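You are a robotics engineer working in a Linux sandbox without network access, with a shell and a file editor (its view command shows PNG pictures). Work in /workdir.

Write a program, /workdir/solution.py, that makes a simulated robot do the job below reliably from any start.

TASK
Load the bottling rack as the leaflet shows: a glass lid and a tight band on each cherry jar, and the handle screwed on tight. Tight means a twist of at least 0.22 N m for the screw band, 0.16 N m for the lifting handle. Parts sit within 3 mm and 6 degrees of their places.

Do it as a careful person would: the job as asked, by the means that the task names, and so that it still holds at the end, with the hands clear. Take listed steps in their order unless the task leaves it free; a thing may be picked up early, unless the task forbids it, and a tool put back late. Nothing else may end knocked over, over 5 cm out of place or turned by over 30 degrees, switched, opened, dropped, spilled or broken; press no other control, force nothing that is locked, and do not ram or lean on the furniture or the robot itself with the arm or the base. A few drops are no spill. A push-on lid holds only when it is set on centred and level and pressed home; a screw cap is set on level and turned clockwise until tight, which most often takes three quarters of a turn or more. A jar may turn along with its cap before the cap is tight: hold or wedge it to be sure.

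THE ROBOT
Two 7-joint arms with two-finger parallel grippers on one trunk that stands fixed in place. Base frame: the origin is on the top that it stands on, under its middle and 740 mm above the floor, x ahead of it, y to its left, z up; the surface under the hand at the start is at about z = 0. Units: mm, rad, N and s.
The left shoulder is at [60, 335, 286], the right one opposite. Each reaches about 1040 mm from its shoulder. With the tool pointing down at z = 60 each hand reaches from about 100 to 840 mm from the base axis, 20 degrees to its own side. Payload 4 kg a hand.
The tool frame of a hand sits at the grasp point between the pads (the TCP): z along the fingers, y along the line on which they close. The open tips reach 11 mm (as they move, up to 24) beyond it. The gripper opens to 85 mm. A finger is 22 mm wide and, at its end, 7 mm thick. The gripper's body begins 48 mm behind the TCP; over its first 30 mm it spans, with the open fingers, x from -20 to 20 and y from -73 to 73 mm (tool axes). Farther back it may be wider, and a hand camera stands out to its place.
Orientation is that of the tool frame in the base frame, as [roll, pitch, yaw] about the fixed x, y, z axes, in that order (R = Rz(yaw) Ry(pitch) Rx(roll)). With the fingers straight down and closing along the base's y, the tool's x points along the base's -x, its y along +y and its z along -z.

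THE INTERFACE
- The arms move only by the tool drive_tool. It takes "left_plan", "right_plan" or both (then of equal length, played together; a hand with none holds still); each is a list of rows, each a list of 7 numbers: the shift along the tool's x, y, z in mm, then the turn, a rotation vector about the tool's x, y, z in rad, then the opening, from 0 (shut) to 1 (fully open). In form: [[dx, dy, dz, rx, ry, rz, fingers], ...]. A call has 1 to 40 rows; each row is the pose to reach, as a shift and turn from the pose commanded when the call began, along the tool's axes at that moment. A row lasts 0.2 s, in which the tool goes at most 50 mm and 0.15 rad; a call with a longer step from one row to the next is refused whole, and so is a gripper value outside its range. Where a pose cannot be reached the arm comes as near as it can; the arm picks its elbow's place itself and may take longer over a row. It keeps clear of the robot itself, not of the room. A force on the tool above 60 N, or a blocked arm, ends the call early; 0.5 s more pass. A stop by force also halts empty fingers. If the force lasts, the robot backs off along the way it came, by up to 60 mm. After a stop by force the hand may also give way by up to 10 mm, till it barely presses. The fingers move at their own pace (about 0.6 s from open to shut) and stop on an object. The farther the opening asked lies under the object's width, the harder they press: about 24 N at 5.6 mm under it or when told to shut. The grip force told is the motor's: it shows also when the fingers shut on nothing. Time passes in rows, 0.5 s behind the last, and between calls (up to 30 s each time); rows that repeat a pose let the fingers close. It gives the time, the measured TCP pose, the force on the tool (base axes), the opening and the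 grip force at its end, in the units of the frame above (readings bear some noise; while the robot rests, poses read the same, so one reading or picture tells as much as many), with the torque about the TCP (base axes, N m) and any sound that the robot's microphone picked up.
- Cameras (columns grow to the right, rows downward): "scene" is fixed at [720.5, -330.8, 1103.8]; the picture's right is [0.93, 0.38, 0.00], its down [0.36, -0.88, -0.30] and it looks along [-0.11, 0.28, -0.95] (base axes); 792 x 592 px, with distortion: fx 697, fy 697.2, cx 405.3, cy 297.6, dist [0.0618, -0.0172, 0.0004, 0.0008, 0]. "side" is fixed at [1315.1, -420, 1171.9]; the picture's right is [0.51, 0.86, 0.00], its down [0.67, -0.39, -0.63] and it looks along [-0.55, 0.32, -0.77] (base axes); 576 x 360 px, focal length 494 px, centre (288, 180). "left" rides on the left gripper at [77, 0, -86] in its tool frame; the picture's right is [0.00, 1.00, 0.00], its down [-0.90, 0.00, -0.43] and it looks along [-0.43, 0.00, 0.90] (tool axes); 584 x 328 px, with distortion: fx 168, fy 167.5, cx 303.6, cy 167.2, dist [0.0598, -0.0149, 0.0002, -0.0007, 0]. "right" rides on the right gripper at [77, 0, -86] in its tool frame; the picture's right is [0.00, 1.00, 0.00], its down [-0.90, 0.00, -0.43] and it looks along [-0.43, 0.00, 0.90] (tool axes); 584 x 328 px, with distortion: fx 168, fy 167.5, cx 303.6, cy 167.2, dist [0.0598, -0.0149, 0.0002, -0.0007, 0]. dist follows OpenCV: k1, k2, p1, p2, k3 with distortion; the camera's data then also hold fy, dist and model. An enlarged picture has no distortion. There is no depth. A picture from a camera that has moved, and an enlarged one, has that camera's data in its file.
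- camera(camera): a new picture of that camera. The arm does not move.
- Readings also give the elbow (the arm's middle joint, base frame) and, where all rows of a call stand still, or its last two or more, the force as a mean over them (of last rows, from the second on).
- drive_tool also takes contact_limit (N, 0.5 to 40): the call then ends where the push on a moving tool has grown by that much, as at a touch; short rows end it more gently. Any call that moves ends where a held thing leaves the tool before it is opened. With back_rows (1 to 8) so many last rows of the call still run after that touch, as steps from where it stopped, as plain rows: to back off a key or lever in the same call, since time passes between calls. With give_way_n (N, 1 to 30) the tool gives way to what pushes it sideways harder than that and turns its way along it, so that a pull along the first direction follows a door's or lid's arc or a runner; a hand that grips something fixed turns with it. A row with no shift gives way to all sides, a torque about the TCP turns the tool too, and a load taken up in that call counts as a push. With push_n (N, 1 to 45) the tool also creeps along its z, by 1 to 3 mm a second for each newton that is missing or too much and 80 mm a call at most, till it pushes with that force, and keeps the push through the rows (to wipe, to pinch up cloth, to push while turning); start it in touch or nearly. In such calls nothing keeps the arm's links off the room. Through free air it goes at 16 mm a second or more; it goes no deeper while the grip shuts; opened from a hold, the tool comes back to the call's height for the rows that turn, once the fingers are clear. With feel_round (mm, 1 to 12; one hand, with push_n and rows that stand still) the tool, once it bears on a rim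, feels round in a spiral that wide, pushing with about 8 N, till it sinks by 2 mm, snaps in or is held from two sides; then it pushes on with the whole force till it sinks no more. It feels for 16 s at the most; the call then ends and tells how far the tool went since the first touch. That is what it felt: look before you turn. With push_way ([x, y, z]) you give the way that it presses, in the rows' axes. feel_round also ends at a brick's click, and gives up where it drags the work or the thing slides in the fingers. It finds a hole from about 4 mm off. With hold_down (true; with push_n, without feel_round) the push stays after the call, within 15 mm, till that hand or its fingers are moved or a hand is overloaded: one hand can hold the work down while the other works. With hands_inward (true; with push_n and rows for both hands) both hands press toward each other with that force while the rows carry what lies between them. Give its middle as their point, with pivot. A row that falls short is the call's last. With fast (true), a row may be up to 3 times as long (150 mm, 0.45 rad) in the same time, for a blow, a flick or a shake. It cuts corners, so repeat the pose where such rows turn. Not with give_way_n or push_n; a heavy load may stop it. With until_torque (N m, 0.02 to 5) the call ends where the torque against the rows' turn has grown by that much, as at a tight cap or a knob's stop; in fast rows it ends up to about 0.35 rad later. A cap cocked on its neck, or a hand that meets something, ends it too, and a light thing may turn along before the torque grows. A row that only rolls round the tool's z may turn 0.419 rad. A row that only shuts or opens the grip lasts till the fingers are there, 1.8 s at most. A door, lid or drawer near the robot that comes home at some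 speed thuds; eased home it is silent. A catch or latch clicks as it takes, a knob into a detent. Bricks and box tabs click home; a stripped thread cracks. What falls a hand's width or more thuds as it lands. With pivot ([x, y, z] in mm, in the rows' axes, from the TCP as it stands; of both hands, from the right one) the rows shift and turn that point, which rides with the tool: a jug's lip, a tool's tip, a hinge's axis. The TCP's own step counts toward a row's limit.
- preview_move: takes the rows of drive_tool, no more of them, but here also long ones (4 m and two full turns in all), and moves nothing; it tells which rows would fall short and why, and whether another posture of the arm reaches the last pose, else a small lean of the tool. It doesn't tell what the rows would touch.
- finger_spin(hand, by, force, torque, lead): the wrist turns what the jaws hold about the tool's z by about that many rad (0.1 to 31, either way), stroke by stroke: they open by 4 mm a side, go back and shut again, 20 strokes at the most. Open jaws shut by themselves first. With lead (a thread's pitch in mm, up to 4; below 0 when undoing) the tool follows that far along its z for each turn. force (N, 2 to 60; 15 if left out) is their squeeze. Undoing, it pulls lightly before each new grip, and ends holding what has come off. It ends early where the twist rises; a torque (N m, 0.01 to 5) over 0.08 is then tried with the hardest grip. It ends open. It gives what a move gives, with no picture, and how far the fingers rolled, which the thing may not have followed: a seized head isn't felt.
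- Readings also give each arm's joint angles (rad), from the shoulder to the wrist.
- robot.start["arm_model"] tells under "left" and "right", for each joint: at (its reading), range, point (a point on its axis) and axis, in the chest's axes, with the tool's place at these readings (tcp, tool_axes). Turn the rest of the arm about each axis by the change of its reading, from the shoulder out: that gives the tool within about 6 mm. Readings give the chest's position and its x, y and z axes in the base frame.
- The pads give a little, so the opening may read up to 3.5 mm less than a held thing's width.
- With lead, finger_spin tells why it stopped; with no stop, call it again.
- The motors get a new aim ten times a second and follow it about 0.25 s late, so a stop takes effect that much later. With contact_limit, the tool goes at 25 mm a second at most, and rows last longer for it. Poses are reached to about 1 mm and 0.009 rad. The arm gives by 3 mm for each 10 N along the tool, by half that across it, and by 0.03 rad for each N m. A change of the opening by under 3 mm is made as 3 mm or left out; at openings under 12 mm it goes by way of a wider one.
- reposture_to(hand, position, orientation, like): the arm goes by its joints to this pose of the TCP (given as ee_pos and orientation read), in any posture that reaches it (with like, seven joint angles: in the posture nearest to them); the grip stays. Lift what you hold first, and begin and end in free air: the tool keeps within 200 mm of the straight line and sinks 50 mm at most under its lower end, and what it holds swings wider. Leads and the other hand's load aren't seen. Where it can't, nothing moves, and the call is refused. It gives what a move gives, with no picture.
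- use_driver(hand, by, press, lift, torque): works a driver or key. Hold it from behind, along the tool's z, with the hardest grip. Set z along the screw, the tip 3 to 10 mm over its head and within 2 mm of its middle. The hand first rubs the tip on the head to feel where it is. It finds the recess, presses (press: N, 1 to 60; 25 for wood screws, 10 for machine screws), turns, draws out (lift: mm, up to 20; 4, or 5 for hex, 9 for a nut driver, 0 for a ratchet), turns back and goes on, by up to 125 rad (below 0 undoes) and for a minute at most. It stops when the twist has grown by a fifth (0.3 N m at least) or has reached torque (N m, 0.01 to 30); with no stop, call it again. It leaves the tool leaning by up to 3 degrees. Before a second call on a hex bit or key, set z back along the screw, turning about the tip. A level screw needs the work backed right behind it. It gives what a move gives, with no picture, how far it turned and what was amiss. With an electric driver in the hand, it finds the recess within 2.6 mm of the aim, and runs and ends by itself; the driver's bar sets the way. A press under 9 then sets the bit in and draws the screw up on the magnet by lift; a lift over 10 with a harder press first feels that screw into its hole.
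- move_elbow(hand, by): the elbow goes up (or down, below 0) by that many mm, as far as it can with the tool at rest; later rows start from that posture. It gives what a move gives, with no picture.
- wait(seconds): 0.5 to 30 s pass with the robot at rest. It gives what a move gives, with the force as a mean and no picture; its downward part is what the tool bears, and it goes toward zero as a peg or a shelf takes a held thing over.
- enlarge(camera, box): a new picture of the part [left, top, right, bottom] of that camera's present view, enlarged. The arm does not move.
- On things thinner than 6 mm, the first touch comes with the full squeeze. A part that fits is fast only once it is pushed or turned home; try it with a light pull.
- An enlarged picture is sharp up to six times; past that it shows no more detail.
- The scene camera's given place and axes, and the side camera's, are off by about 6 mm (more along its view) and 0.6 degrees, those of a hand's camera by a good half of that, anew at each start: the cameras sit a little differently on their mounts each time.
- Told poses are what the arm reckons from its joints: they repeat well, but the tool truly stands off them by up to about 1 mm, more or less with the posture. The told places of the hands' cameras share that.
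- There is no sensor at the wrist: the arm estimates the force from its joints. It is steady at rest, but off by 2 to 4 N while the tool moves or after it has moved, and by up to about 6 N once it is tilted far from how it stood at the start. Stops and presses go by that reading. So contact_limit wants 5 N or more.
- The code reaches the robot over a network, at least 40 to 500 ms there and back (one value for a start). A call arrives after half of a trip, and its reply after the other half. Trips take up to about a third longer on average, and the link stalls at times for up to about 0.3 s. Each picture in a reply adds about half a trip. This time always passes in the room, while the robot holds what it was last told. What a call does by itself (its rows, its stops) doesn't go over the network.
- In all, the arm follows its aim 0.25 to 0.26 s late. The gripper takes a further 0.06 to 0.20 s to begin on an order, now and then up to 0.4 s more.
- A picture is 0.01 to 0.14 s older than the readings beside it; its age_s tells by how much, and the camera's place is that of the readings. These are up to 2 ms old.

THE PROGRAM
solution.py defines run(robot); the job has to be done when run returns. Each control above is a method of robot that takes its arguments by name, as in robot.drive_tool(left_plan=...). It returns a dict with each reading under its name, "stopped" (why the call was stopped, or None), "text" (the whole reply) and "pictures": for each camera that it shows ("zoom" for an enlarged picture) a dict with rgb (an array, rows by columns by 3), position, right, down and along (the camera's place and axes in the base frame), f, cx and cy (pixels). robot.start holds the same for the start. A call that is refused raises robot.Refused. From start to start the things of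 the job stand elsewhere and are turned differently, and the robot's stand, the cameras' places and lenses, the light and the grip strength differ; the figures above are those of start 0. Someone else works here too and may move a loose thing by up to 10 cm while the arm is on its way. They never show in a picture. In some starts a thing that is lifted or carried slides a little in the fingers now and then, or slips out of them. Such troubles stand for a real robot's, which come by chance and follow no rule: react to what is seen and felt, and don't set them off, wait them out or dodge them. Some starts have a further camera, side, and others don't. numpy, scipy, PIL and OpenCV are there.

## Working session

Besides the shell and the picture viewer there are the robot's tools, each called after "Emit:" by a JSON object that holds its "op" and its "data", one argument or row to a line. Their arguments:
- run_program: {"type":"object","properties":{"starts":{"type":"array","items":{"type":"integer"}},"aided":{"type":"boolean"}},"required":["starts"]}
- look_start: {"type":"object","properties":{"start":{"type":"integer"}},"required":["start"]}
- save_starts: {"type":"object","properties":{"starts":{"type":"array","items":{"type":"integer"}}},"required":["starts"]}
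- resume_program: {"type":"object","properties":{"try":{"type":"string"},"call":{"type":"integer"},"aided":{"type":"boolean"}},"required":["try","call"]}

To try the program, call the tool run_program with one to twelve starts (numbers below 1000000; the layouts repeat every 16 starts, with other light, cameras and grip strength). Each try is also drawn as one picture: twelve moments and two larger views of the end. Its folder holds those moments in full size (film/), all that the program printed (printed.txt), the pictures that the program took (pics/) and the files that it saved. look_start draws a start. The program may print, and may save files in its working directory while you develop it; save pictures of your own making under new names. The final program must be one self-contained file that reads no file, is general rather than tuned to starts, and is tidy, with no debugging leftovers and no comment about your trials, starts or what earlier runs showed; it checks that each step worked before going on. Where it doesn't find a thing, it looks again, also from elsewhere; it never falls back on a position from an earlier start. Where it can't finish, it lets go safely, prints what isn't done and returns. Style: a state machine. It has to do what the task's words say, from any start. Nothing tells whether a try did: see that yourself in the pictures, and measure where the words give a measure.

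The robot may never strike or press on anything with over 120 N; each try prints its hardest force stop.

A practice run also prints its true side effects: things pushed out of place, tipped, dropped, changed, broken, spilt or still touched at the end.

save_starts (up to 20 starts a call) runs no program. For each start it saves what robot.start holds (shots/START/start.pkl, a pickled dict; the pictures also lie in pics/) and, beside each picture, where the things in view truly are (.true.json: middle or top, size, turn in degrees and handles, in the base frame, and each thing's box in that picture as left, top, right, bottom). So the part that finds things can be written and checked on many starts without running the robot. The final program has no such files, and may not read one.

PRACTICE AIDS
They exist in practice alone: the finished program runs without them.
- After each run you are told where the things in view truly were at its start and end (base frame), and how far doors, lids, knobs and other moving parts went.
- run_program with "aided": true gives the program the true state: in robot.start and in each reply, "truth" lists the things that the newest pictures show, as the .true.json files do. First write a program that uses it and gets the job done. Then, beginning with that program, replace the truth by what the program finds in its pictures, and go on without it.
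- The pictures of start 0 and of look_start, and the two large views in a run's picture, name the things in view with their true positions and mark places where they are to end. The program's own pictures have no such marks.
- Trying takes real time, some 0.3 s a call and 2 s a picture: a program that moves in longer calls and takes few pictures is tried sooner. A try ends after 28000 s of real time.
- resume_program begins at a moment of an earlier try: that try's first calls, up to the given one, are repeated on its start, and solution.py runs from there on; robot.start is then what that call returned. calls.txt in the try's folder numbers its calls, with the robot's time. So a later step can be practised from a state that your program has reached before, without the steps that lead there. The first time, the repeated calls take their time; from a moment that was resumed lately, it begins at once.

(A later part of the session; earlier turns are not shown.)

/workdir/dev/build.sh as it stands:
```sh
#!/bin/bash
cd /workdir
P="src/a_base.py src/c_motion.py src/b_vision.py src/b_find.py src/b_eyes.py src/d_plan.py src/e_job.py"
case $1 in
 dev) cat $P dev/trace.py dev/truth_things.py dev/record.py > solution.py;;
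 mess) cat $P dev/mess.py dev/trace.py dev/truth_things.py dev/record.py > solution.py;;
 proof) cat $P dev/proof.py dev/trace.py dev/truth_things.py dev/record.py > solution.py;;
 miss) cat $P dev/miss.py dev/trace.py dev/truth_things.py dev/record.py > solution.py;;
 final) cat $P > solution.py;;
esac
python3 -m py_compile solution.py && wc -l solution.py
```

Emit:
{"op": "run_program", "data": {
  "starts": [582,600,605,610,611,617],
  "aided": true
}}

```text
start 582: the program ran to its end; ended at 1405 s after 698 calls; force stops 0; side effects: none; picture: runs/036_start582/film.png
truly, at the start (base frame, mm): bottling rack middle [430.0, -44.0, 22.0], turned 0.0 degrees; cherry jar middle [136.0, 69.0, 46.0], turned 167.0 degrees; glass seal lid middle [601.0, -37.0, 17.0], turned -56.0 degrees; cherry jar middle [331.0, 108.0, 46.0], turned 159.0 degrees; glass seal lid middle [580.0, -119.0, 17.0], turned 0.0 degrees; cherry jar middle [130.0, -84.0, 46.0], turned 0.0 degrees; glass seal lid middle [668.0, 71.0, 17.0], turned 0.0 degrees; cherry jar middle [240.0, -84.0, 46.0], turned 0.0 degrees; glass seal lid middle [668.0, -24.0, 17.0], turned 0.0 degrees; screw band middle [668.0, -119.0, 21.0], turned 0.0 degrees; screw band middle [778.0, 74.0, 21.0], turned 21.0 degrees; screw band middle [781.0, -26.0, 21.0], turned 168.0 degrees; screw band middle [818.0, -148.0, 16.0], turned 100.0 degrees; lifting handle middle [580.0, 71.0, 70.0], turned 0.0 degrees; bottling board middle [430.0, -24.0, 11.0], turned 0.0 degrees
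truly, at the end (base frame, mm): bottling rack middle [430.0, -44.0, 22.0], turned 0.0 degrees; cherry jar middle [472.0, -1.0, 53.0], turned -178.0 degrees; glass seal lid middle [473.0, 0.0, 90.0], turned -12.0 degrees; cherry jar middle [472.0, -86.0, 53.0], turned -180.0 degrees; glass seal lid middle [472.0, -86.0, 90.0], turned -7.0 degrees; cherry jar middle [386.0, -86.0, 53.0], turned 0.0 degrees; glass seal lid middle [387.0, -1.0, 90.0], turned 1.0 degrees; cherry jar middle [387.0, 0.0, 53.0], turned 0.0 degrees; glass seal lid middle [386.0, -86.0, 90.0], turned 12.0 degrees; screw band middle [472.0, -86.0, 88.0], turned -40.0 degrees; screw band middle [387.0, 0.0, 88.0], turned 173.0 degrees; screw band middle [472.0, -1.0, 88.0], turned 63.0 degrees; screw band middle [386.0, -86.0, 88.0], turned -96.0 degrees; lifting handle middle [430.0, -44.0, 82.0], turned 0.0 degrees
The rack is loaded.

start 600: the program ran to its end; ended at 1452 s after 572 calls; force stops 0; side effects: none; picture: runs/036_start600/film.png
truly, at the start (base frame, mm): bottling rack middle [306.0, 220.0, 22.0], turned -90.0 degrees; cherry jar middle [425.0, 502.0, 46.0], turned 39.0 degrees; glass seal lid middle [494.0, 280.0, 7.0], turned 160.0 degrees; cherry jar middle [446.0, 189.0, 46.0], turned -166.0 degrees; glass seal lid middle [184.0, 146.0, 17.0], turned 28.0 degrees; cherry jar middle [266.0, 520.0, 46.0], turned -90.0 degrees; glass seal lid middle [421.0, -18.0, 17.0], turned -90.0 degrees; cherry jar middle [266.0, 410.0, 46.0], turned -90.0 degrees; glass seal lid middle [317.0, -51.0, 17.0], turned 100.0 degrees; screw band middle [231.0, -18.0, 21.0], turned -90.0 degrees; screw band middle [440.0, -106.0, 21.0], turned 127.0 degrees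; screw band middle [320.0, -165.0, 17.0], turned -122.0 degrees; screw band middle [211.0, -181.0, 11.0], turned 122.0 degrees; lifting handle middle [421.0, 70.0, 70.0], turned -90.0 degrees; bottling rack leaflet middle [610.0, -155.0, 133.0], turned -88.0 degrees; bottling board middle [326.0, 220.0, 11.0], turned -90.0 degrees
truly, at the end (base frame, mm): bottling rack middle [306.0, 220.0, 22.0], turned -90.0 degrees; cherry jar middle [349.0, 177.0, 53.0], turned 31.0 degrees; glass seal lid middle [262.0, 264.0, 90.0], turned 163.0 degrees; cherry jar middle [262.0, 264.0, 53.0], turned -150.0 degrees; glass seal lid middle [262.0, 177.0, 90.0], turned 47.0 degrees; cherry jar middle [263.0, 177.0, 53.0], turned -88.0 degrees; glass seal lid middle [349.0, 177.0, 90.0], turned 27.0 degrees; cherry jar middle [348.0, 263.0, 53.0], turned -91.0 degrees; glass seal lid middle [349.0, 263.0, 90.0], turned 113.0 degrees; screw band middle [263.0, 177.0, 88.0], turned 172.0 degrees; screw band middle [349.0, 177.0, 88.0], turned 38.0 degrees; screw band middle [348.0, 263.0, 88.0], turned 55.0 degrees; screw band middle [262.0, 264.0, 88.0], turned -49.0 degrees; lifting handle middle [306.0, 220.0, 82.0], turned -90.0 degrees
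The rack is loaded.

start 605: the program ran to its end; ended at 1049 s after 564 calls; force stops 0; side effects: none; picture: runs/036_start605/film.png
truly, at the start (base frame, mm): bottling rack middle [430.0, -44.0, 22.0], turned 0.0 degrees; cherry jar middle [120.0, 40.0, 46.0], turned -90.0 degrees; glass seal lid middle [575.0, 9.0, 17.0], turned 142.0 degrees; cherry jar middle [315.0, 88.0, 46.0], turned -99.0 degrees; glass seal lid middle [487.0, -183.0, 12.0], turned 86.0 degrees; cherry jar middle [130.0, -84.0, 46.0], turned 0.0 degrees; glass seal lid middle [673.0, 51.0, 17.0], turned -7.0 degrees; cherry jar middle [240.0, -84.0, 46.0], turned 0.0 degrees; glass seal lid middle [698.0, -32.0, 17.0], turned 86.0 degrees; screw band middle [668.0, -119.0, 21.0], turned 0.0 degrees; screw band middle [756.0, 103.0, 21.0], turned -28.0 degrees; screw band middle [799.0, -49.0, 21.0], turned -96.0 degrees; screw band middle [820.0, -139.0, 16.0], turned -151.0 degrees; lifting handle middle [580.0, 71.0, 70.0], turned 0.0 degrees; bottling board middle [430.0, -24.0, 11.0], turned 0.0 degrees
truly, at the end (base frame, mm): bottling rack middle [430.0, -43.0, 22.0], turned 0.0 degrees; cherry jar middle [472.0, -1.0, 53.0], turned -120.0 degrees; glass seal lid middle [472.0, 0.0, 90.0], turned 127.0 degrees; cherry jar middle [472.0, -86.0, 53.0], turned -121.0 degrees; glass seal lid middle [387.0, -86.0, 90.0], turned 87.0 degrees; cherry jar middle [387.0, -87.0, 53.0], turned 0.0 degrees; glass seal lid middle [472.0, -86.0, 90.0], turned -21.0 degrees; cherry jar middle [387.0, 0.0, 53.0], turned 2.0 degrees; glass seal lid middle [386.0, -1.0, 90.0], turned 86.0 degrees; screw band middle [472.0, -86.0, 88.0], turned -71.0 degrees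; screw band middle [472.0, -1.0, 88.0], turned 130.0 degrees; screw band middle [387.0, -87.0, 88.0], turned 76.0 degrees; screw band middle [387.0, 0.0, 88.0], turned 37.0 degrees; lifting handle middle [430.0, -43.0, 82.0], turned 0.0 degrees
The rack is loaded.

start 610: the program ran to its end; ended at 1558 s after 615 calls; force stops 0; side effects: none; picture: runs/036_start610/film.png
truly, at the start (base frame, mm): bottling rack middle [430.0, -44.0, 22.0], turned 0.0 degrees; cherry jar middle [143.0, 140.0, 42.0], turned 129.0 degrees; glass seal lid middle [465.0, 87.0, 17.0], turned -68.0 degrees; cherry jar middle [283.0, 36.0, 46.0], turned -120.0 degrees; glass seal lid middle [587.0, -58.0, 17.0], turned 20.0 degrees; cherry jar middle [130.0, -84.0, 46.0], turned 0.0 degrees; glass seal lid middle [678.0, 104.0, 17.0], turned -44.0 degrees; cherry jar middle [240.0, -84.0, 46.0], turned 0.0 degrees; glass seal lid middle [673.0, 8.0, 17.0], turned 173.0 degrees; screw band middle [668.0, -119.0, 21.0], turned 0.0 degrees; screw band middle [756.0, 71.0, 21.0], turned 0.0 degrees; screw band middle [786.0, -39.0, 21.0], turned 60.0 degrees; screw band middle [819.0, -164.0, 16.0], turned 173.0 degrees; lifting handle middle [580.0, 71.0, 70.0], turned 0.0 degrees; bottling board middle [430.0, -24.0, 11.0], turned 0.0 degrees
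truly, at the end (base frame, mm): bottling rack middle [430.0, -44.0, 22.0], turned 0.0 degrees; cherry jar middle [472.0, 0.0, 53.0], turned 122.0 degrees; glass seal lid middle [472.0, 0.0, 90.0], turned -69.0 degrees; cherry jar middle [473.0, -86.0, 53.0], turned -119.0 degrees; glass seal lid middle [473.0, -87.0, 90.0], turned 133.0 degrees; cherry jar middle [386.0, -86.0, 53.0], turned 0.0 degrees; glass seal lid middle [386.0, 0.0, 90.0], turned -40.0 degrees; cherry jar middle [386.0, 0.0, 53.0], turned 0.0 degrees; glass seal lid middle [387.0, -86.0, 90.0], turned 156.0 degrees; screw band middle [386.0, 0.0, 88.0], turned -1.0 degrees; screw band middle [472.0, 0.0, 88.0], turned 165.0 degrees; screw band middle [473.0, -86.0, 88.0], turned -41.0 degrees; screw band middle [386.0, -86.0, 88.0], turned -30.0 degrees; lifting handle middle [430.0, -44.0, 82.0], turned 0.0 degrees
The rack is loaded.

start 611: the program ran to its end; ended at 1148 s after 572 calls; force stops 0; side effects: none; picture: runs/036_start611/film.png
truly, at the start (base frame, mm): bottling rack middle [401.0, -10.0, 22.0], turned -123.0 degrees; cherry jar middle [189.0, 118.0, 46.0], turned 70.0 degrees; glass seal lid middle [563.0, 127.0, 15.0], turned -173.0 degrees; cherry jar middle [240.0, 36.0, 46.0], turned 0.0 degrees; glass seal lid middle [571.0, -68.0, 17.0], turned 171.0 degrees; cherry jar middle [130.0, -84.0, 46.0], turned 0.0 degrees; glass seal lid middle [668.0, 71.0, 17.0], turned 0.0 degrees; cherry jar middle [240.0, -84.0, 46.0], turned 0.0 degrees; glass seal lid middle [668.0, -24.0, 17.0], turned 0.0 degrees; screw band middle [668.0, -119.0, 21.0], turned 0.0 degrees; screw band middle [737.0, 94.0, 21.0], turned 155.0 degrees; screw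 band middle [777.0, -1.0, 21.0], turned 71.0 degrees; screw band middle [826.0, -148.0, 15.0], turned 119.0 degrees; lifting handle middle [580.0, 71.0, 70.0], turned 0.0 degrees; bottling board middle [430.0, -24.0, 11.0], turned 0.0 degrees
truly, at the end (base frame, mm): bottling rack middle [401.0, -10.0, 22.0], turned -123.0 degrees; cherry jar middle [341.0, -23.0, 53.0], turned 58.0 degrees; glass seal lid middle [387.0, 50.0, 90.0], turned -155.0 degrees; cherry jar middle [413.0, -69.0, 53.0], turned -2.0 degrees; glass seal lid middle [460.0, 3.0, 90.0], turned -173.0 degrees; cherry jar middle [388.0, 50.0, 53.0], turned -3.0 degrees; glass seal lid middle [341.0, -23.0, 90.0], turned 9.0 degrees; cherry jar middle [460.0, 3.0, 53.0], turned -1.0 degrees; glass seal lid middle [413.0, -70.0, 90.0], turned -159.0 degrees; screw band middle [460.0, 3.0, 88.0], turned -80.0 degrees; screw band middle [413.0, -69.0, 88.0], turned 89.0 degrees; screw band middle [388.0, 50.0, 88.0], turned -121.0 degrees; screw band middle [341.0, -23.0, 88.0], turned -87.0 degrees; lifting handle middle [401.0, -10.0, 82.0], turned 57.0 degrees
The rack is loaded.

start 617: the program ran to its end; ended at 1040 s after 534 calls; force stops 0; side effects: none; picture: runs/036_start617/film.png
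truly, at the start (base frame, mm): bottling rack middle [430.0, -44.0, 22.0], turned 0.0 degrees; cherry jar middle [130.0, 36.0, 46.0], turned 0.0 degrees; glass seal lid middle [458.0, 89.0, 17.0], turned -154.0 degrees; cherry jar middle [209.0, 135.0, 43.0], turned -148.0 degrees; glass seal lid middle [580.0, -119.0, 17.0], turned 0.0 degrees; cherry jar middle [130.0, -84.0, 46.0], turned 0.0 degrees; glass seal lid middle [684.0, 113.0, 17.0], turned -20.0 degrees; cherry jar middle [240.0, -84.0, 46.0], turned 0.0 degrees; glass seal lid middle [677.0, -35.0, 17.0], turned 160.0 degrees; screw band middle [668.0, -119.0, 21.0], turned 0.0 degrees; screw band middle [756.0, 71.0, 21.0], turned 0.0 degrees; screw band middle [772.0, -25.0, 21.0], turned -103.0 degrees; screw band middle [829.0, -117.0, 11.0], turned 0.0 degrees; lifting handle middle [580.0, 71.0, 70.0], turned 0.0 degrees; bottling board middle [430.0, -24.0, 11.0], turned 0.0 degrees
truly, at the end (base frame, mm): bottling rack middle [430.0, -44.0, 22.0], turned 0.0 degrees; cherry jar middle [387.0, -1.0, 53.0], turned 2.0 degrees; glass seal lid middle [473.0, 0.0, 90.0], turned -148.0 degrees; cherry jar middle [387.0, -86.0, 53.0], turned -121.0 degrees; glass seal lid middle [472.0, -86.0, 90.0], turned 7.0 degrees; cherry jar middle [473.0, -1.0, 53.0], turned 1.0 degrees; glass seal lid middle [387.0, -86.0, 90.0], turned -9.0 degrees; cherry jar middle [473.0, -86.0, 53.0], turned 1.0 degrees; glass seal lid middle [387.0, -1.0, 90.0], turned 144.0 degrees; screw band middle [473.0, -86.0, 88.0], turned -169.0 degrees; screw band middle [387.0, -1.0, 88.0], turned -71.0 degrees; screw band middle [473.0, -1.0, 88.0], turned 64.0 degrees; screw band middle [387.0, -86.0, 88.0], turned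 179.0 degrees; lifting handle middle [430.0, -44.0, 82.0], turned 0.0 degrees
The rack is loaded.
```

```bash
cd /workdir; dev/build.sh final; for d in runs/035_*; do echo == $d; grep -nE "BAD SET|TWISTED|missed|FEIGNED|^[a-z_]+: |stands|askew|loaded|Not done|Traceback|take_off|thud|crack" $d/log.txt | cut -c1-230; done
```

```text
2636 solution.py
== runs/035_*grep: runs/035_*/log.txt: No such file or directory
```

```bash
cd /workdir; for d in runs/036_*; do echo == $d; grep -nE "BAD SET|TWISTED|missed|FEIGNED|^[a-z_]+: |stands|askew|loaded|Not done|Traceback|take_off|thud|crack" $d/log.txt | cut -c1-200; done
```

```text
== runs/036_start582
10:approach: the jar is not where it was
138:    BAD SET 1
142:screw: the band is not in the fingers as it was taken
149:retake: the band is not on its thread
238:    TWISTED True [('che', [473.0, -86.0, 53.0], 0), ('gla', [472.0, -86.0, 90.0], 0), ('scr', [473.0, -86.0, 88.0], 0)]
261:grasp: the band doesn't lie as it seemed to
276:    BAD SET 3
281:tighten: FEIGNED in tighten
292:    TWISTED False [('che', [473.0, -1.0, 53.0], 0), ('gla', [473.0, -1.0, 90.0], 0), ('scr', [472.0, -2.0, 89.0], 0)]
294:the band at place 1 has missed its thread
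295:[997 +12 cpu 0.0] take_off z 137.3 w 51.1 F [-1. -2. -4.] Tz -0.16 q [ 0.1  1.2 -1.5  1.4  1.2  1.5  2.5]
305:    TWISTED True [('che', [473.0, -1.0, 53.0], 0), ('gla', [473.0, 0.0, 90.0], 0), ('scr', [473.0, -1.0, 88.0], 0)]
341:    TWISTED True [('gla', [387.0, -1.0, 90.0], 0), ('che', [387.0, 0.0, 53.0], 0), ('scr', [387.0, 0.0, 88.0], 0)]
373:    TWISTED True [('che', [387.0, -87.0, 53.0], 0), ('gla', [386.0, -87.0, 90.0], 0), ('scr', [387.0, -87.0, 88.0], 0)]
397:The rack is loaded.
== runs/036_start600
162:    BAD SET 1
169:    TWISTED False [('gla', [263.0, 176.0, 90.0], 0), ('che', [263.0, 176.0, 53.0], 0), ('scr', [263.0, 175.0, 89.0], 0)]
171:the band at place 2 has missed its thread
172:[639 +15 cpu 0.0] take_off z 136.6 w 50.8 F [ 0. -1. -1.] Tz -0.11 q [ 0.6  1.2 -1.4  1.4  1.1  1.5  2.6]
182:    TWISTED True [('gla', [262.0, 177.0, 90.0], 0), ('che', [263.0, 177.0, 53.0], 0), ('scr', [263.0, 177.0, 88.0], 0)]
194:    BAD SET 3
199:tighten: FEIGNED in tighten
210:    TWISTED False [('che', [349.0, 177.0, 53.0], 0), ('gla', [349.0, 177.0, 90.0], 0), ('scr', [349.0, 177.0, 89.0], 0)]
212:the band at place 3 has missed its thread
213:[907 +14 cpu 0.0] take_off z 136.7 w 50.8 F [ 0. -0. -3.] Tz 0.05 q [ 0.6  1.2 -1.4  1.2  1.2  1.6  2.5]
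223:    TWISTED True [('che', [349.0, 177.0, 53.0], 0), ('gla', [349.0, 177.0, 90.0], 0), ('scr', [349.0, 177.0, 88.0], 0)]
251:    TWISTED True [('che', [349.0, 263.0, 53.0], 0), ('gla', [349.0, 263.0, 90.0], 0), ('scr', [349.0, 263.0, 88.0], 0)]
262:grasp: the band doesn't lie as it seemed to
295:    TWISTED True [('gla', [262.0, 264.0, 90.0], 0), ('che', [263.0, 263.0, 53.0], 0), ('scr', [263.0, 263.0, 88.0], 0)]
317:The rack is loaded.
== runs/036_start605
65:the jar stands +7 mm from its seat
173:    BAD SET 1
180:    TWISTED False [('che', [473.0, -86.0, 53.0], 0), ('gla', [473.0, -86.0, 90.0], 0), ('scr', [473.0, -85.0, 89.0], 0)]
182:the band at place 4 has missed its thread
183:[512 +13 cpu 0.0] take_off z 135.6 w 50.8 F [-2. -2. -3.] Tz -0.07 q [-0.1  1.1 -1.4  1.6  1.1  1.4  2.4]
193:    TWISTED True [('che', [473.0, -87.0, 53.0], 0), ('gla', [472.0, -86.0, 90.0], 0), ('scr', [473.0, -87.0, 88.0], 0)]
224:    BAD SET 3
229:tighten: FEIGNED in tighten
239:    TWISTED True [('che', [473.0, -1.0, 53.0], 0), ('gla', [472.0, 0.0, 90.0], 0), ('scr', [473.0, -1.0, 88.0], 0)]
272:    TWISTED True [('gla', [387.0, -86.0, 90.0], 0), ('che', [387.0, -87.0, 53.0], 0), ('scr', [387.0, -87.0, 88.0], 0)]
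302:    TWISTED True [('che', [387.0, -1.0, 53.0], 0), ('gla', [387.0, -1.0, 90.0], 0), ('scr', [387.0, -1.0, 88.0], 0)]
324:The rack is loaded.
== runs/036_start610
140:    BAD SET 1
144:screw: the band is not in the fingers as it was taken
151:retake: the band is not on its thread
182:    TWISTED True [('che', [473.0, -1.0, 53.0], 0), ('gla', [473.0, -1.0, 90.0], 0), ('scr', [473.0, -1.0, 88.0], 0)]
208:    BAD SET 3
213:tighten: FEIGNED in tighten
227:    TWISTED False [('che', [473.0, -87.0, 53.0], 0), ('gla', [473.0, -88.0, 90.0], 0), ('scr', [472.0, -89.0, 89.0], 0)]
229:the band at place 4 has missed its thread
230:[973 +14 cpu 0.0] take_off z 136.3 w 51.3 F [ 0.  1. -5.] Tz 0.20 q [-0.1  1.  -1.3  1.6  1.   1.3  2.5]
240:    TWISTED True [('che', [473.0, -87.0, 53.0], 0), ('gla', [473.0, -87.0, 90.0], 0), ('scr', [473.0, -87.0, 88.0], 0)]
268:    TWISTED True [('che', [387.0, -87.0, 53.0], 0), ('gla', [387.0, -86.0, 90.0], 0), ('scr', [387.0, -87.0, 88.0], 0)]
274:choose: no band is in sight and in reach
283:choose: no band is in sight and in reach
314:    TWISTED True [('gla', [387.0, 0.0, 90.0], 0), ('che', [386.0, -1.0, 53.0], 0), ('scr', [386.0, -1.0, 88.0], 0)]
336:The rack is loaded.
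== runs/036_start611
89:carry: the right arm was stopped: stopped in row 8 (right hand): the held thing left the tool; the commanded pose is now the measured one
155:    BAD SET 1
162:    TWISTED False [('gla', [461.0, 3.0, 90.0], 0), ('che', [461.0, 3.0, 53.0], 0), ('scr', [461.0, 2.0, 89.0], 0)]
164:the band at place 4 has missed its thread
165:[544 +12 cpu 0.0] take_off z 136.9 w 51.1 F [-1.  1. -4.] Tz -0.19 q [ 0.1  1.1 -1.4  1.5  1.1  1.5  2.4]
175:    TWISTED True [('gla', [461.0, 3.0, 90.0], 0), ('che', [460.0, 3.0, 53.0], 0), ('scr', [460.0, 3.0, 88.0], 0)]
204:    BAD SET 3
209:tighten: FEIGNED in tighten
220:    TWISTED False [('che', [414.0, -70.0, 53.0], 0), ('gla', [414.0, -71.0, 90.0], 0), ('scr', [414.0, -71.0, 89.0], 0)]
222:the band at place 3 has missed its thread
223:[793 +12 cpu 0.0] take_off z 136.6 w 50.8 F [-1. -0. -3.] Tz -0.21 q [-0.1  0.9 -1.2  1.8  0.9  1.2  2. ]
233:    TWISTED True [('che', [414.0, -70.0, 53.0], 0), ('gla', [414.0, -70.0, 90.0], 0), ('scr', [414.0, -70.0, 88.0], 0)]
264:    TWISTED True [('gla', [387.0, 49.0, 90.0], 0), ('che', [388.0, 50.0, 53.0], 0), ('scr', [388.0, 50.0, 88.0], 0)]
292:    TWISTED True [('che', [341.0, -23.0, 53.0], 0), ('gla', [341.0, -23.0, 90.0], 0), ('scr', [341.0, -23.0, 88.0], 0)]
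314:The rack is loaded.
== runs/036_start617
10:approach: the jar is not where it was
28:the jar stands +5 mm from its seat
156:    BAD SET 1
162:    TWISTED True [('gla', [473.0, -86.0, 90.0], 0), ('che', [473.0, -86.0, 53.0], 0), ('scr', [473.0, -86.0, 88.0], 0)]
192:    TWISTED True [('gla', [473.0, 0.0, 90.0], 0), ('che', [473.0, -1.0, 53.0], 0), ('scr', [473.0, -1.0, 88.0], 0)]
215:    BAD SET 3
220:tighten: FEIGNED in tighten
231:    TWISTED False [('che', [388.0, -1.0, 53.0], 0), ('gla', [388.0, -1.0, 90.0], 0), ('scr', [389.0, -1.0, 89.0], 0)]
233:the band at place 2 has missed its thread
234:[754 +11 cpu 0.0] take_off z 136.1 w 50.8 F [ 2.  0. -4.] Tz -0.00 q [ 1.5  0.9  1.3  1.7 -0.9  1.2 -2.3]
244:    TWISTED True [('che', [387.0, -1.0, 53.0], 0), ('gla', [387.0, -1.0, 90.0], 0), ('scr', [387.0, -1.0, 88.0], 0)]
274:    TWISTED True [('che', [387.0, -87.0, 53.0], 0), ('gla', [387.0, -87.0, 90.0], 0), ('scr', [387.0, -87.0, 88.0], 0)]
296:The rack is loaded.
```

```bash
cd /workdir; sed -n 268,312p runs/036_start610/log.txt | cut -c1-220; sed -n 289,353p src/d_plan.py; grep -l "in sight and in reach" runs/0[23]*/printed.txt runs/0[23]*/log.txt 2>/dev/null
```

```text
    TWISTED True [('che', [387.0, -87.0, 53.0], 0), ('gla', [387.0, -86.0, 90.0], 0), ('scr', [387.0, -87.0, 88.0], 0)]
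[1126 +12 cpu 0.0] tighten z 105.3 w 64.4 F [ 1. -0.  0.] Tz 0.10 q [ 1.   0.5  0.5  1.9 -0.4  0.8  0.1]
    ~ placed #140 True 1.49 err [-1.2  0.4  0.3] tilt 0/0 yaw 0.0
[1139 +2 cpu 0.1] let_go z 166.0 w 64.4 F [ 1. -0.  1.] Tz 0.28 q [ 1.1  0.4  0.6  1.9 -0.3  0.9 -0. ]
[1141 +11 cpu 0.9] choose 
[1152 +0 cpu 0.9] choose 
choose: no band is in sight and in reach
[1152 +0 cpu 0.0] recover 
    ~ survey #141 stacks [3, 2, 3, 3, 0] loose h rack [429.9 -44.2  10. ] -0 board [430.5 -24. ]
[1152 +0 cpu 15.5] survey 
    ~ examine #150 band at [432. -25.  25.]: ['0.94'] err [-0.3 -0.6  0.8] tilt 106/106 yaw 0.0 missing 0
    ~ end #152 stacks [3, 2, 3, 3, 0] loose h b106 rack [429.9 -44.2  10. ] -0 board [430.5 -24. ]
[1152 +48 cpu 46.1] search 
[1200 +33 cpu 0.9] choose 
[1233 +0 cpu 0.8] choose 
choose: no band is in sight and in reach
[1233 +0 cpu 0.0] recover 
    ~ survey #152 stacks [3, 2, 3, 3, 0] loose h rack [429.9 -44.2  10. ] -0 board [430.5 -24. ]
[1233 +0 cpu 14.2] survey 
    ~ examine #161 band at [432. -25.  25.]: ['1.07'] err [ 0.7 -0.4 -0.2] tilt 103/106 yaw 0.0 missing 0
    ~ end #163 stacks [3, 2, 3, 3, 0] loose h b103 rack [429.9 -44.2  10. ] -0 board [430.5 -24. ]
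[1233 +48 cpu 41.9] search 
[1281 +0 cpu 1.2] choose right band at [448. -50.  54.] tilt 103 -> None [276. -48.  26.] pitch 100 cost 22.2
    ~ look #163 band 1.09 moved 1.5 tilt 105 err [-0.6 -0.3  0.1] tilt 105/106 yaw 0.0
[1281 +29 cpu 0.2] approach z 142.2 w 64.4 F [1. 1. 1.] Tz 0.26 q [ 0.1  0.9 -0.8  1.3  0.4  1.3  0.2]
    ~ look #164 band 0.68 moved 0.5 tilt 106 err [-0.9 -0.6  0.2] tilt 106/106 yaw 0.0
[1310 +8 cpu 0.1] grasp z 67.4 w 51.3 F [1. 1. 0.] Tz 0.14 q [ 0.2  1.  -0.8  1.4  0.5  1.2  0.2]
[1318 +9 cpu 0.1] carry z 62.5 w 51.3 F [-1.  2.  0.] Tz 0.21 q [ 1.6  1.   0.1  1.7  0.6  1.3 -2.8]
    ~ held #165 0.61 slid [ 1.1 -0.3 -0.7] 1 err [ 0.6 -0.1 -1.1] tilt 39/40 yaw 0.0
    ~ proud -1.6
[1326 +4 cpu 0.3] set_aside z 48.7 w 51.3 F [-1.  1.  0.] Tz 0.25 q [ 1.6  1.   0.1  1.7  0.6  1.3 -2.8]
    ~ look #166 band 1.55 moved 13.9 tilt 0 err [ 0.5  0.3 -0. ] tilt 0/0 yaw 0.0
[1331 +3 cpu 0.2] let_go z 88.2 w 63.9 F [-0.  0. -1.] Tz 0.06 q [ 1.6  1.   0.1  1.5  0.5  1.5 -2.7]
[1334 +0 cpu 0.2] choose right band at [270. -44.  10.] tilt 0 -> 1 [387.  -1.  86.] pitch 0 cost 0.8
    ~ look #167 band 1.35 moved 0.7 tilt 0 err [-0.2  0.6 -0. ] tilt 0/0 yaw 0.0
[1334 +7 cpu 0.2] approach z 96.5 w 63.9 F [ 1. -1.  1.] Tz 0.36 q [ 0.8  0.5 -0.2  2.1  0.2  0.6 -1.2]
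    ~ look #168 band 1.53 moved 0.3 tilt 0 err [ 0.   0.8 -0. ] tilt 0/0 yaw 0.0
[1341 +7 cpu 0.2] grasp z 37.0 w 50.8 F [1. 1. 1.] Tz 0.05 q [ 0.8  0.6 -0.2  2.2  0.2  0.4 -1.2]
[1348 +5 cpu 0.0] carry z 135.9 w 50.8 F [ 1. -1.  0.] Tz 0.17 q [ 0.6  0.6 -0.3  1.7  0.2  0.9 -0.7]
    ~ held #169 0.63 slid [-0.4  0.4 -0.7] 0 err [-1.4  0.1  0. ] tilt 0/0 yaw 0.0
    ~ seat #170 ['1.13', '0.58'] jar [-0.1  0.1] err [-0.7 -0.1  0. ] tilt 0/0 yaw -0.0
    ~ proud -0.7
[1352 +6 cpu 0.5] set_in z 112.7 w 50.8 F [0. 0. 1.] Tz 0.18 q [ 0.6  0.6 -0.3  1.7  0.3  0.8 -0.8]
[1358 +33 cpu 0.2] screw z 105.5 w 51.3 F [2. 0. 1.] Tz 0.14 q [ 1.3  0.7  0.8  1.8 -0.6  0.9  0.7]
    | finger_spin fingers rolled: 0.209
    def free_spots(self, thing):
        """Clear, flat spots on the board from which the part can be taken to the rack."""
        world, kind = self.world, thing.kind
        terrain = Terrain([other for other in world.things() if other not in (thing, world.board)])
        seats = [world.seat(place, kind.seat) @ plain_hold(kind)
                 for place in world.places_for(kind) or range(STUD)]
        to_rack = {arm: min(map(arm.strain, seats)) for arm in self.arms}
        room = kind.radius + (8 if tilt(thing.pose) < TOPPLED else 25)
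        disc = np.concatenate([ring(radius, 5, 24) for radius in np.linspace(0, room, 5)])
        spots = []
        for spot in self.board_spots(40, 15):
            tool = spot @ plain_hold(kind)
            cost = terrain.crowding(disc, [spot]) + min(
                arm.strain(tool, shift(z=70) @ tool) + to_rack[arm] for arm in self.arms)
            if cost < np.inf and apart(spot, thing.pose) > 30:
                spots.append((2 * cost + apart(spot, thing.pose) / 60
                              + apart(spot, world.rack.pose) / 150, spot))
        return best_spots(spots)

    def rack_spots(self):
        """Clear spots on the board where the rack stands on all its feet."""
        world, rack = self.world, self.world.rack
        terrain = Terrain([thing for thing in world.things() if thing not in (rack, world.board)])
        plate = corners(*[np.linspace(-84, 84, 15)] * 2, (5,))
        spots = []
        for spot in self.board_spots(88, 10):
            spot = spot @ turn(z=heading(rack.pose))
            cost = terrain.crowding(plate, [spot])
            if cost < np.inf and world.inside_board(carried(spot, RACK_FEET)).min() > 8:
                spots.append((cost + apart(spot, rack.pose) / 30, spot))
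        return best_spots(spots)

    def settings(self, grasp, spots, terrain):
        """Plans that set a grasped thing on the spots, the cheaper the more they right it.

        What cannot be righted yet is laid so that the next grasp can do it."""
        kind, hold, pose = grasp.kind, grasp.hold, grasp.thing.pose
        pitch, sense, plans = tilt(hold @ FLIP), -np.sign(hold[2, 0] + 1e-6), []
        rolls = ((0,) if kind is RACK else (0, -0.7, 0.7) if tilt(pose) < TOPPLED
                 else np.arange(8) * TAU / 8)
        for rest in RESTS[kind]:
            gains = rest < max(0.36, tilt(pose) - 0.5)
            if not (-0.01 < pitch - rest < MOST_LEAN if gains else abs(pitch - rest) < 0.6):
                continue
            leaning = grounded(kind, turn(*rest * sense * hold[:3, 1]))
            righting = hold @ turn(y=sense * (pitch - rest + 0.7))
            for (cost, spot), roll in itertools.product(spots, rolls):
                goal = upright(spot[:3, 3], heading(pose) + roll) @ leaning
                plan = self.with_goal(grasp, goal, None, terrain)
                plan.cost += cost + 4 * rest + 2 * max(pitch - rest - 0.6, 0)
                if not gains and plan.cost < np.inf:
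                    plan.cost += 20 + min(10, *(
                        self.hand_cost(replace(plan, arm=arm, hold=righting), goal @ righting,
                                       terrain) for arm in self.arms))
                plans.append(plan)
        return plans

    def staging(self, thing):
        """A plan that moves a thing to a spot where it lies flat and in good reach."""
        kind, terrain = thing.kind, self.terrain(without=thing)
        spots = self.rack_spots() if kind is RACK else self.free_spots(thing)
        most = MOST_PITCH[kind] if tilt(thing.pose) > TOPPLED else min(MOST_PITCH[kind], 50)
        grasps = self.grasps(thing, terrain, GRIPS[kind], np.radians(range(-most, most + 1, 10)))
        return self.first_feasible(
            [plan for grasp in grasps for plan in self.settings(grasp, spots, terrain)], terrain)
runs/030_start208/printed.txt
runs/020_start32/log.txt
runs/020_start37/log.txt
runs/021_start56/log.txt
runs/023_start67/log.txt
runs/025_start103/log.txt
runs/025_start109/log.txt
runs/025_start96/log.txt
runs/025_start99/log.txt
runs/026_start102/log.txt
runs/026_start105/log.txt
runs/026_start96/log.txt
runs/026_start99/log.txt
runs/036_start610/log.txt
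```

```bash
cd /workdir; dev/build.sh final; cp solution.py dev/final_v3.py; diff dev/final_v2.py solution.py; grep -nE "open\(|pickle|truth|development|debug" solution.py; for s in 616 633 650 667 684 701 718 735 752 769 786 803; do ls -d runs/*start$s shots/$s 2>/dev/null; done
```

```text
2636 solution.py
1264c1264
<     sags = np.arange(-1.5, max(kind.sag + 4, 14), 0.75)
---
>     sags = np.arange(-13.5, max(kind.sag + 4, 14), 0.75)
1767c1767
<         return inv(turned_like(kind, pose, expected)) @ arm.pose if score > 0.25 else None
---
>         return inv(turned_like(kind, pose, expected)) @ arm.pose if score > 0.3 else None
2168a2169
>     TAKE_OFF = auto()
2176c2177
<     LIMITS = {"steps": 450, "setbacks": 24, "dead ends": 3, "wide searches": 6, "retakes": 3}
---
>     LIMITS = {"steps": 450, "setbacks": 24, "dead ends": 3, "wide searches": 6, "retakes": 6}
2556,2557c2557,2560
<         if not (self.twist_band() if kind is BAND else self.twist_handle()):
<             raise Setback(f"the {kind.name} doesn't come tight")
---
>         if kind is BAND and not self.twist_band():
>             return State.TAKE_OFF
>         if kind is HANDLE and not self.twist_handle():
>             raise Setback("the handle doesn't come tight")
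2559a2563,2576
> 
>     def take_off(self):
>         """Lift off a band that spins freely, to set it on anew."""
>         plan, arm, world = self.plan, self.plan.arm, self.world
>         print(f"the band at place {plan.place + 1} has missed its thread")
>         self.count["retakes"] += 1
>         self.regrip(BAND.seat - BAND.home)
>         plan.hold = inv(plan.goal @ shift(z=BAND.home - BAND.seat)) @ arm.pose
>         world.stacks[plan.place].pop()
>         world.loose.append(plan.thing)
>         world.slack, self.holding = None, True
>         arm.move([plan.arrival], step=5)
>         self.check_hold()
>         return State.SET_IN
1478:    def is_open(self, picture, place):
1611:                if stack == [JAR, LID] and self.finder.is_open(picture, place):
```

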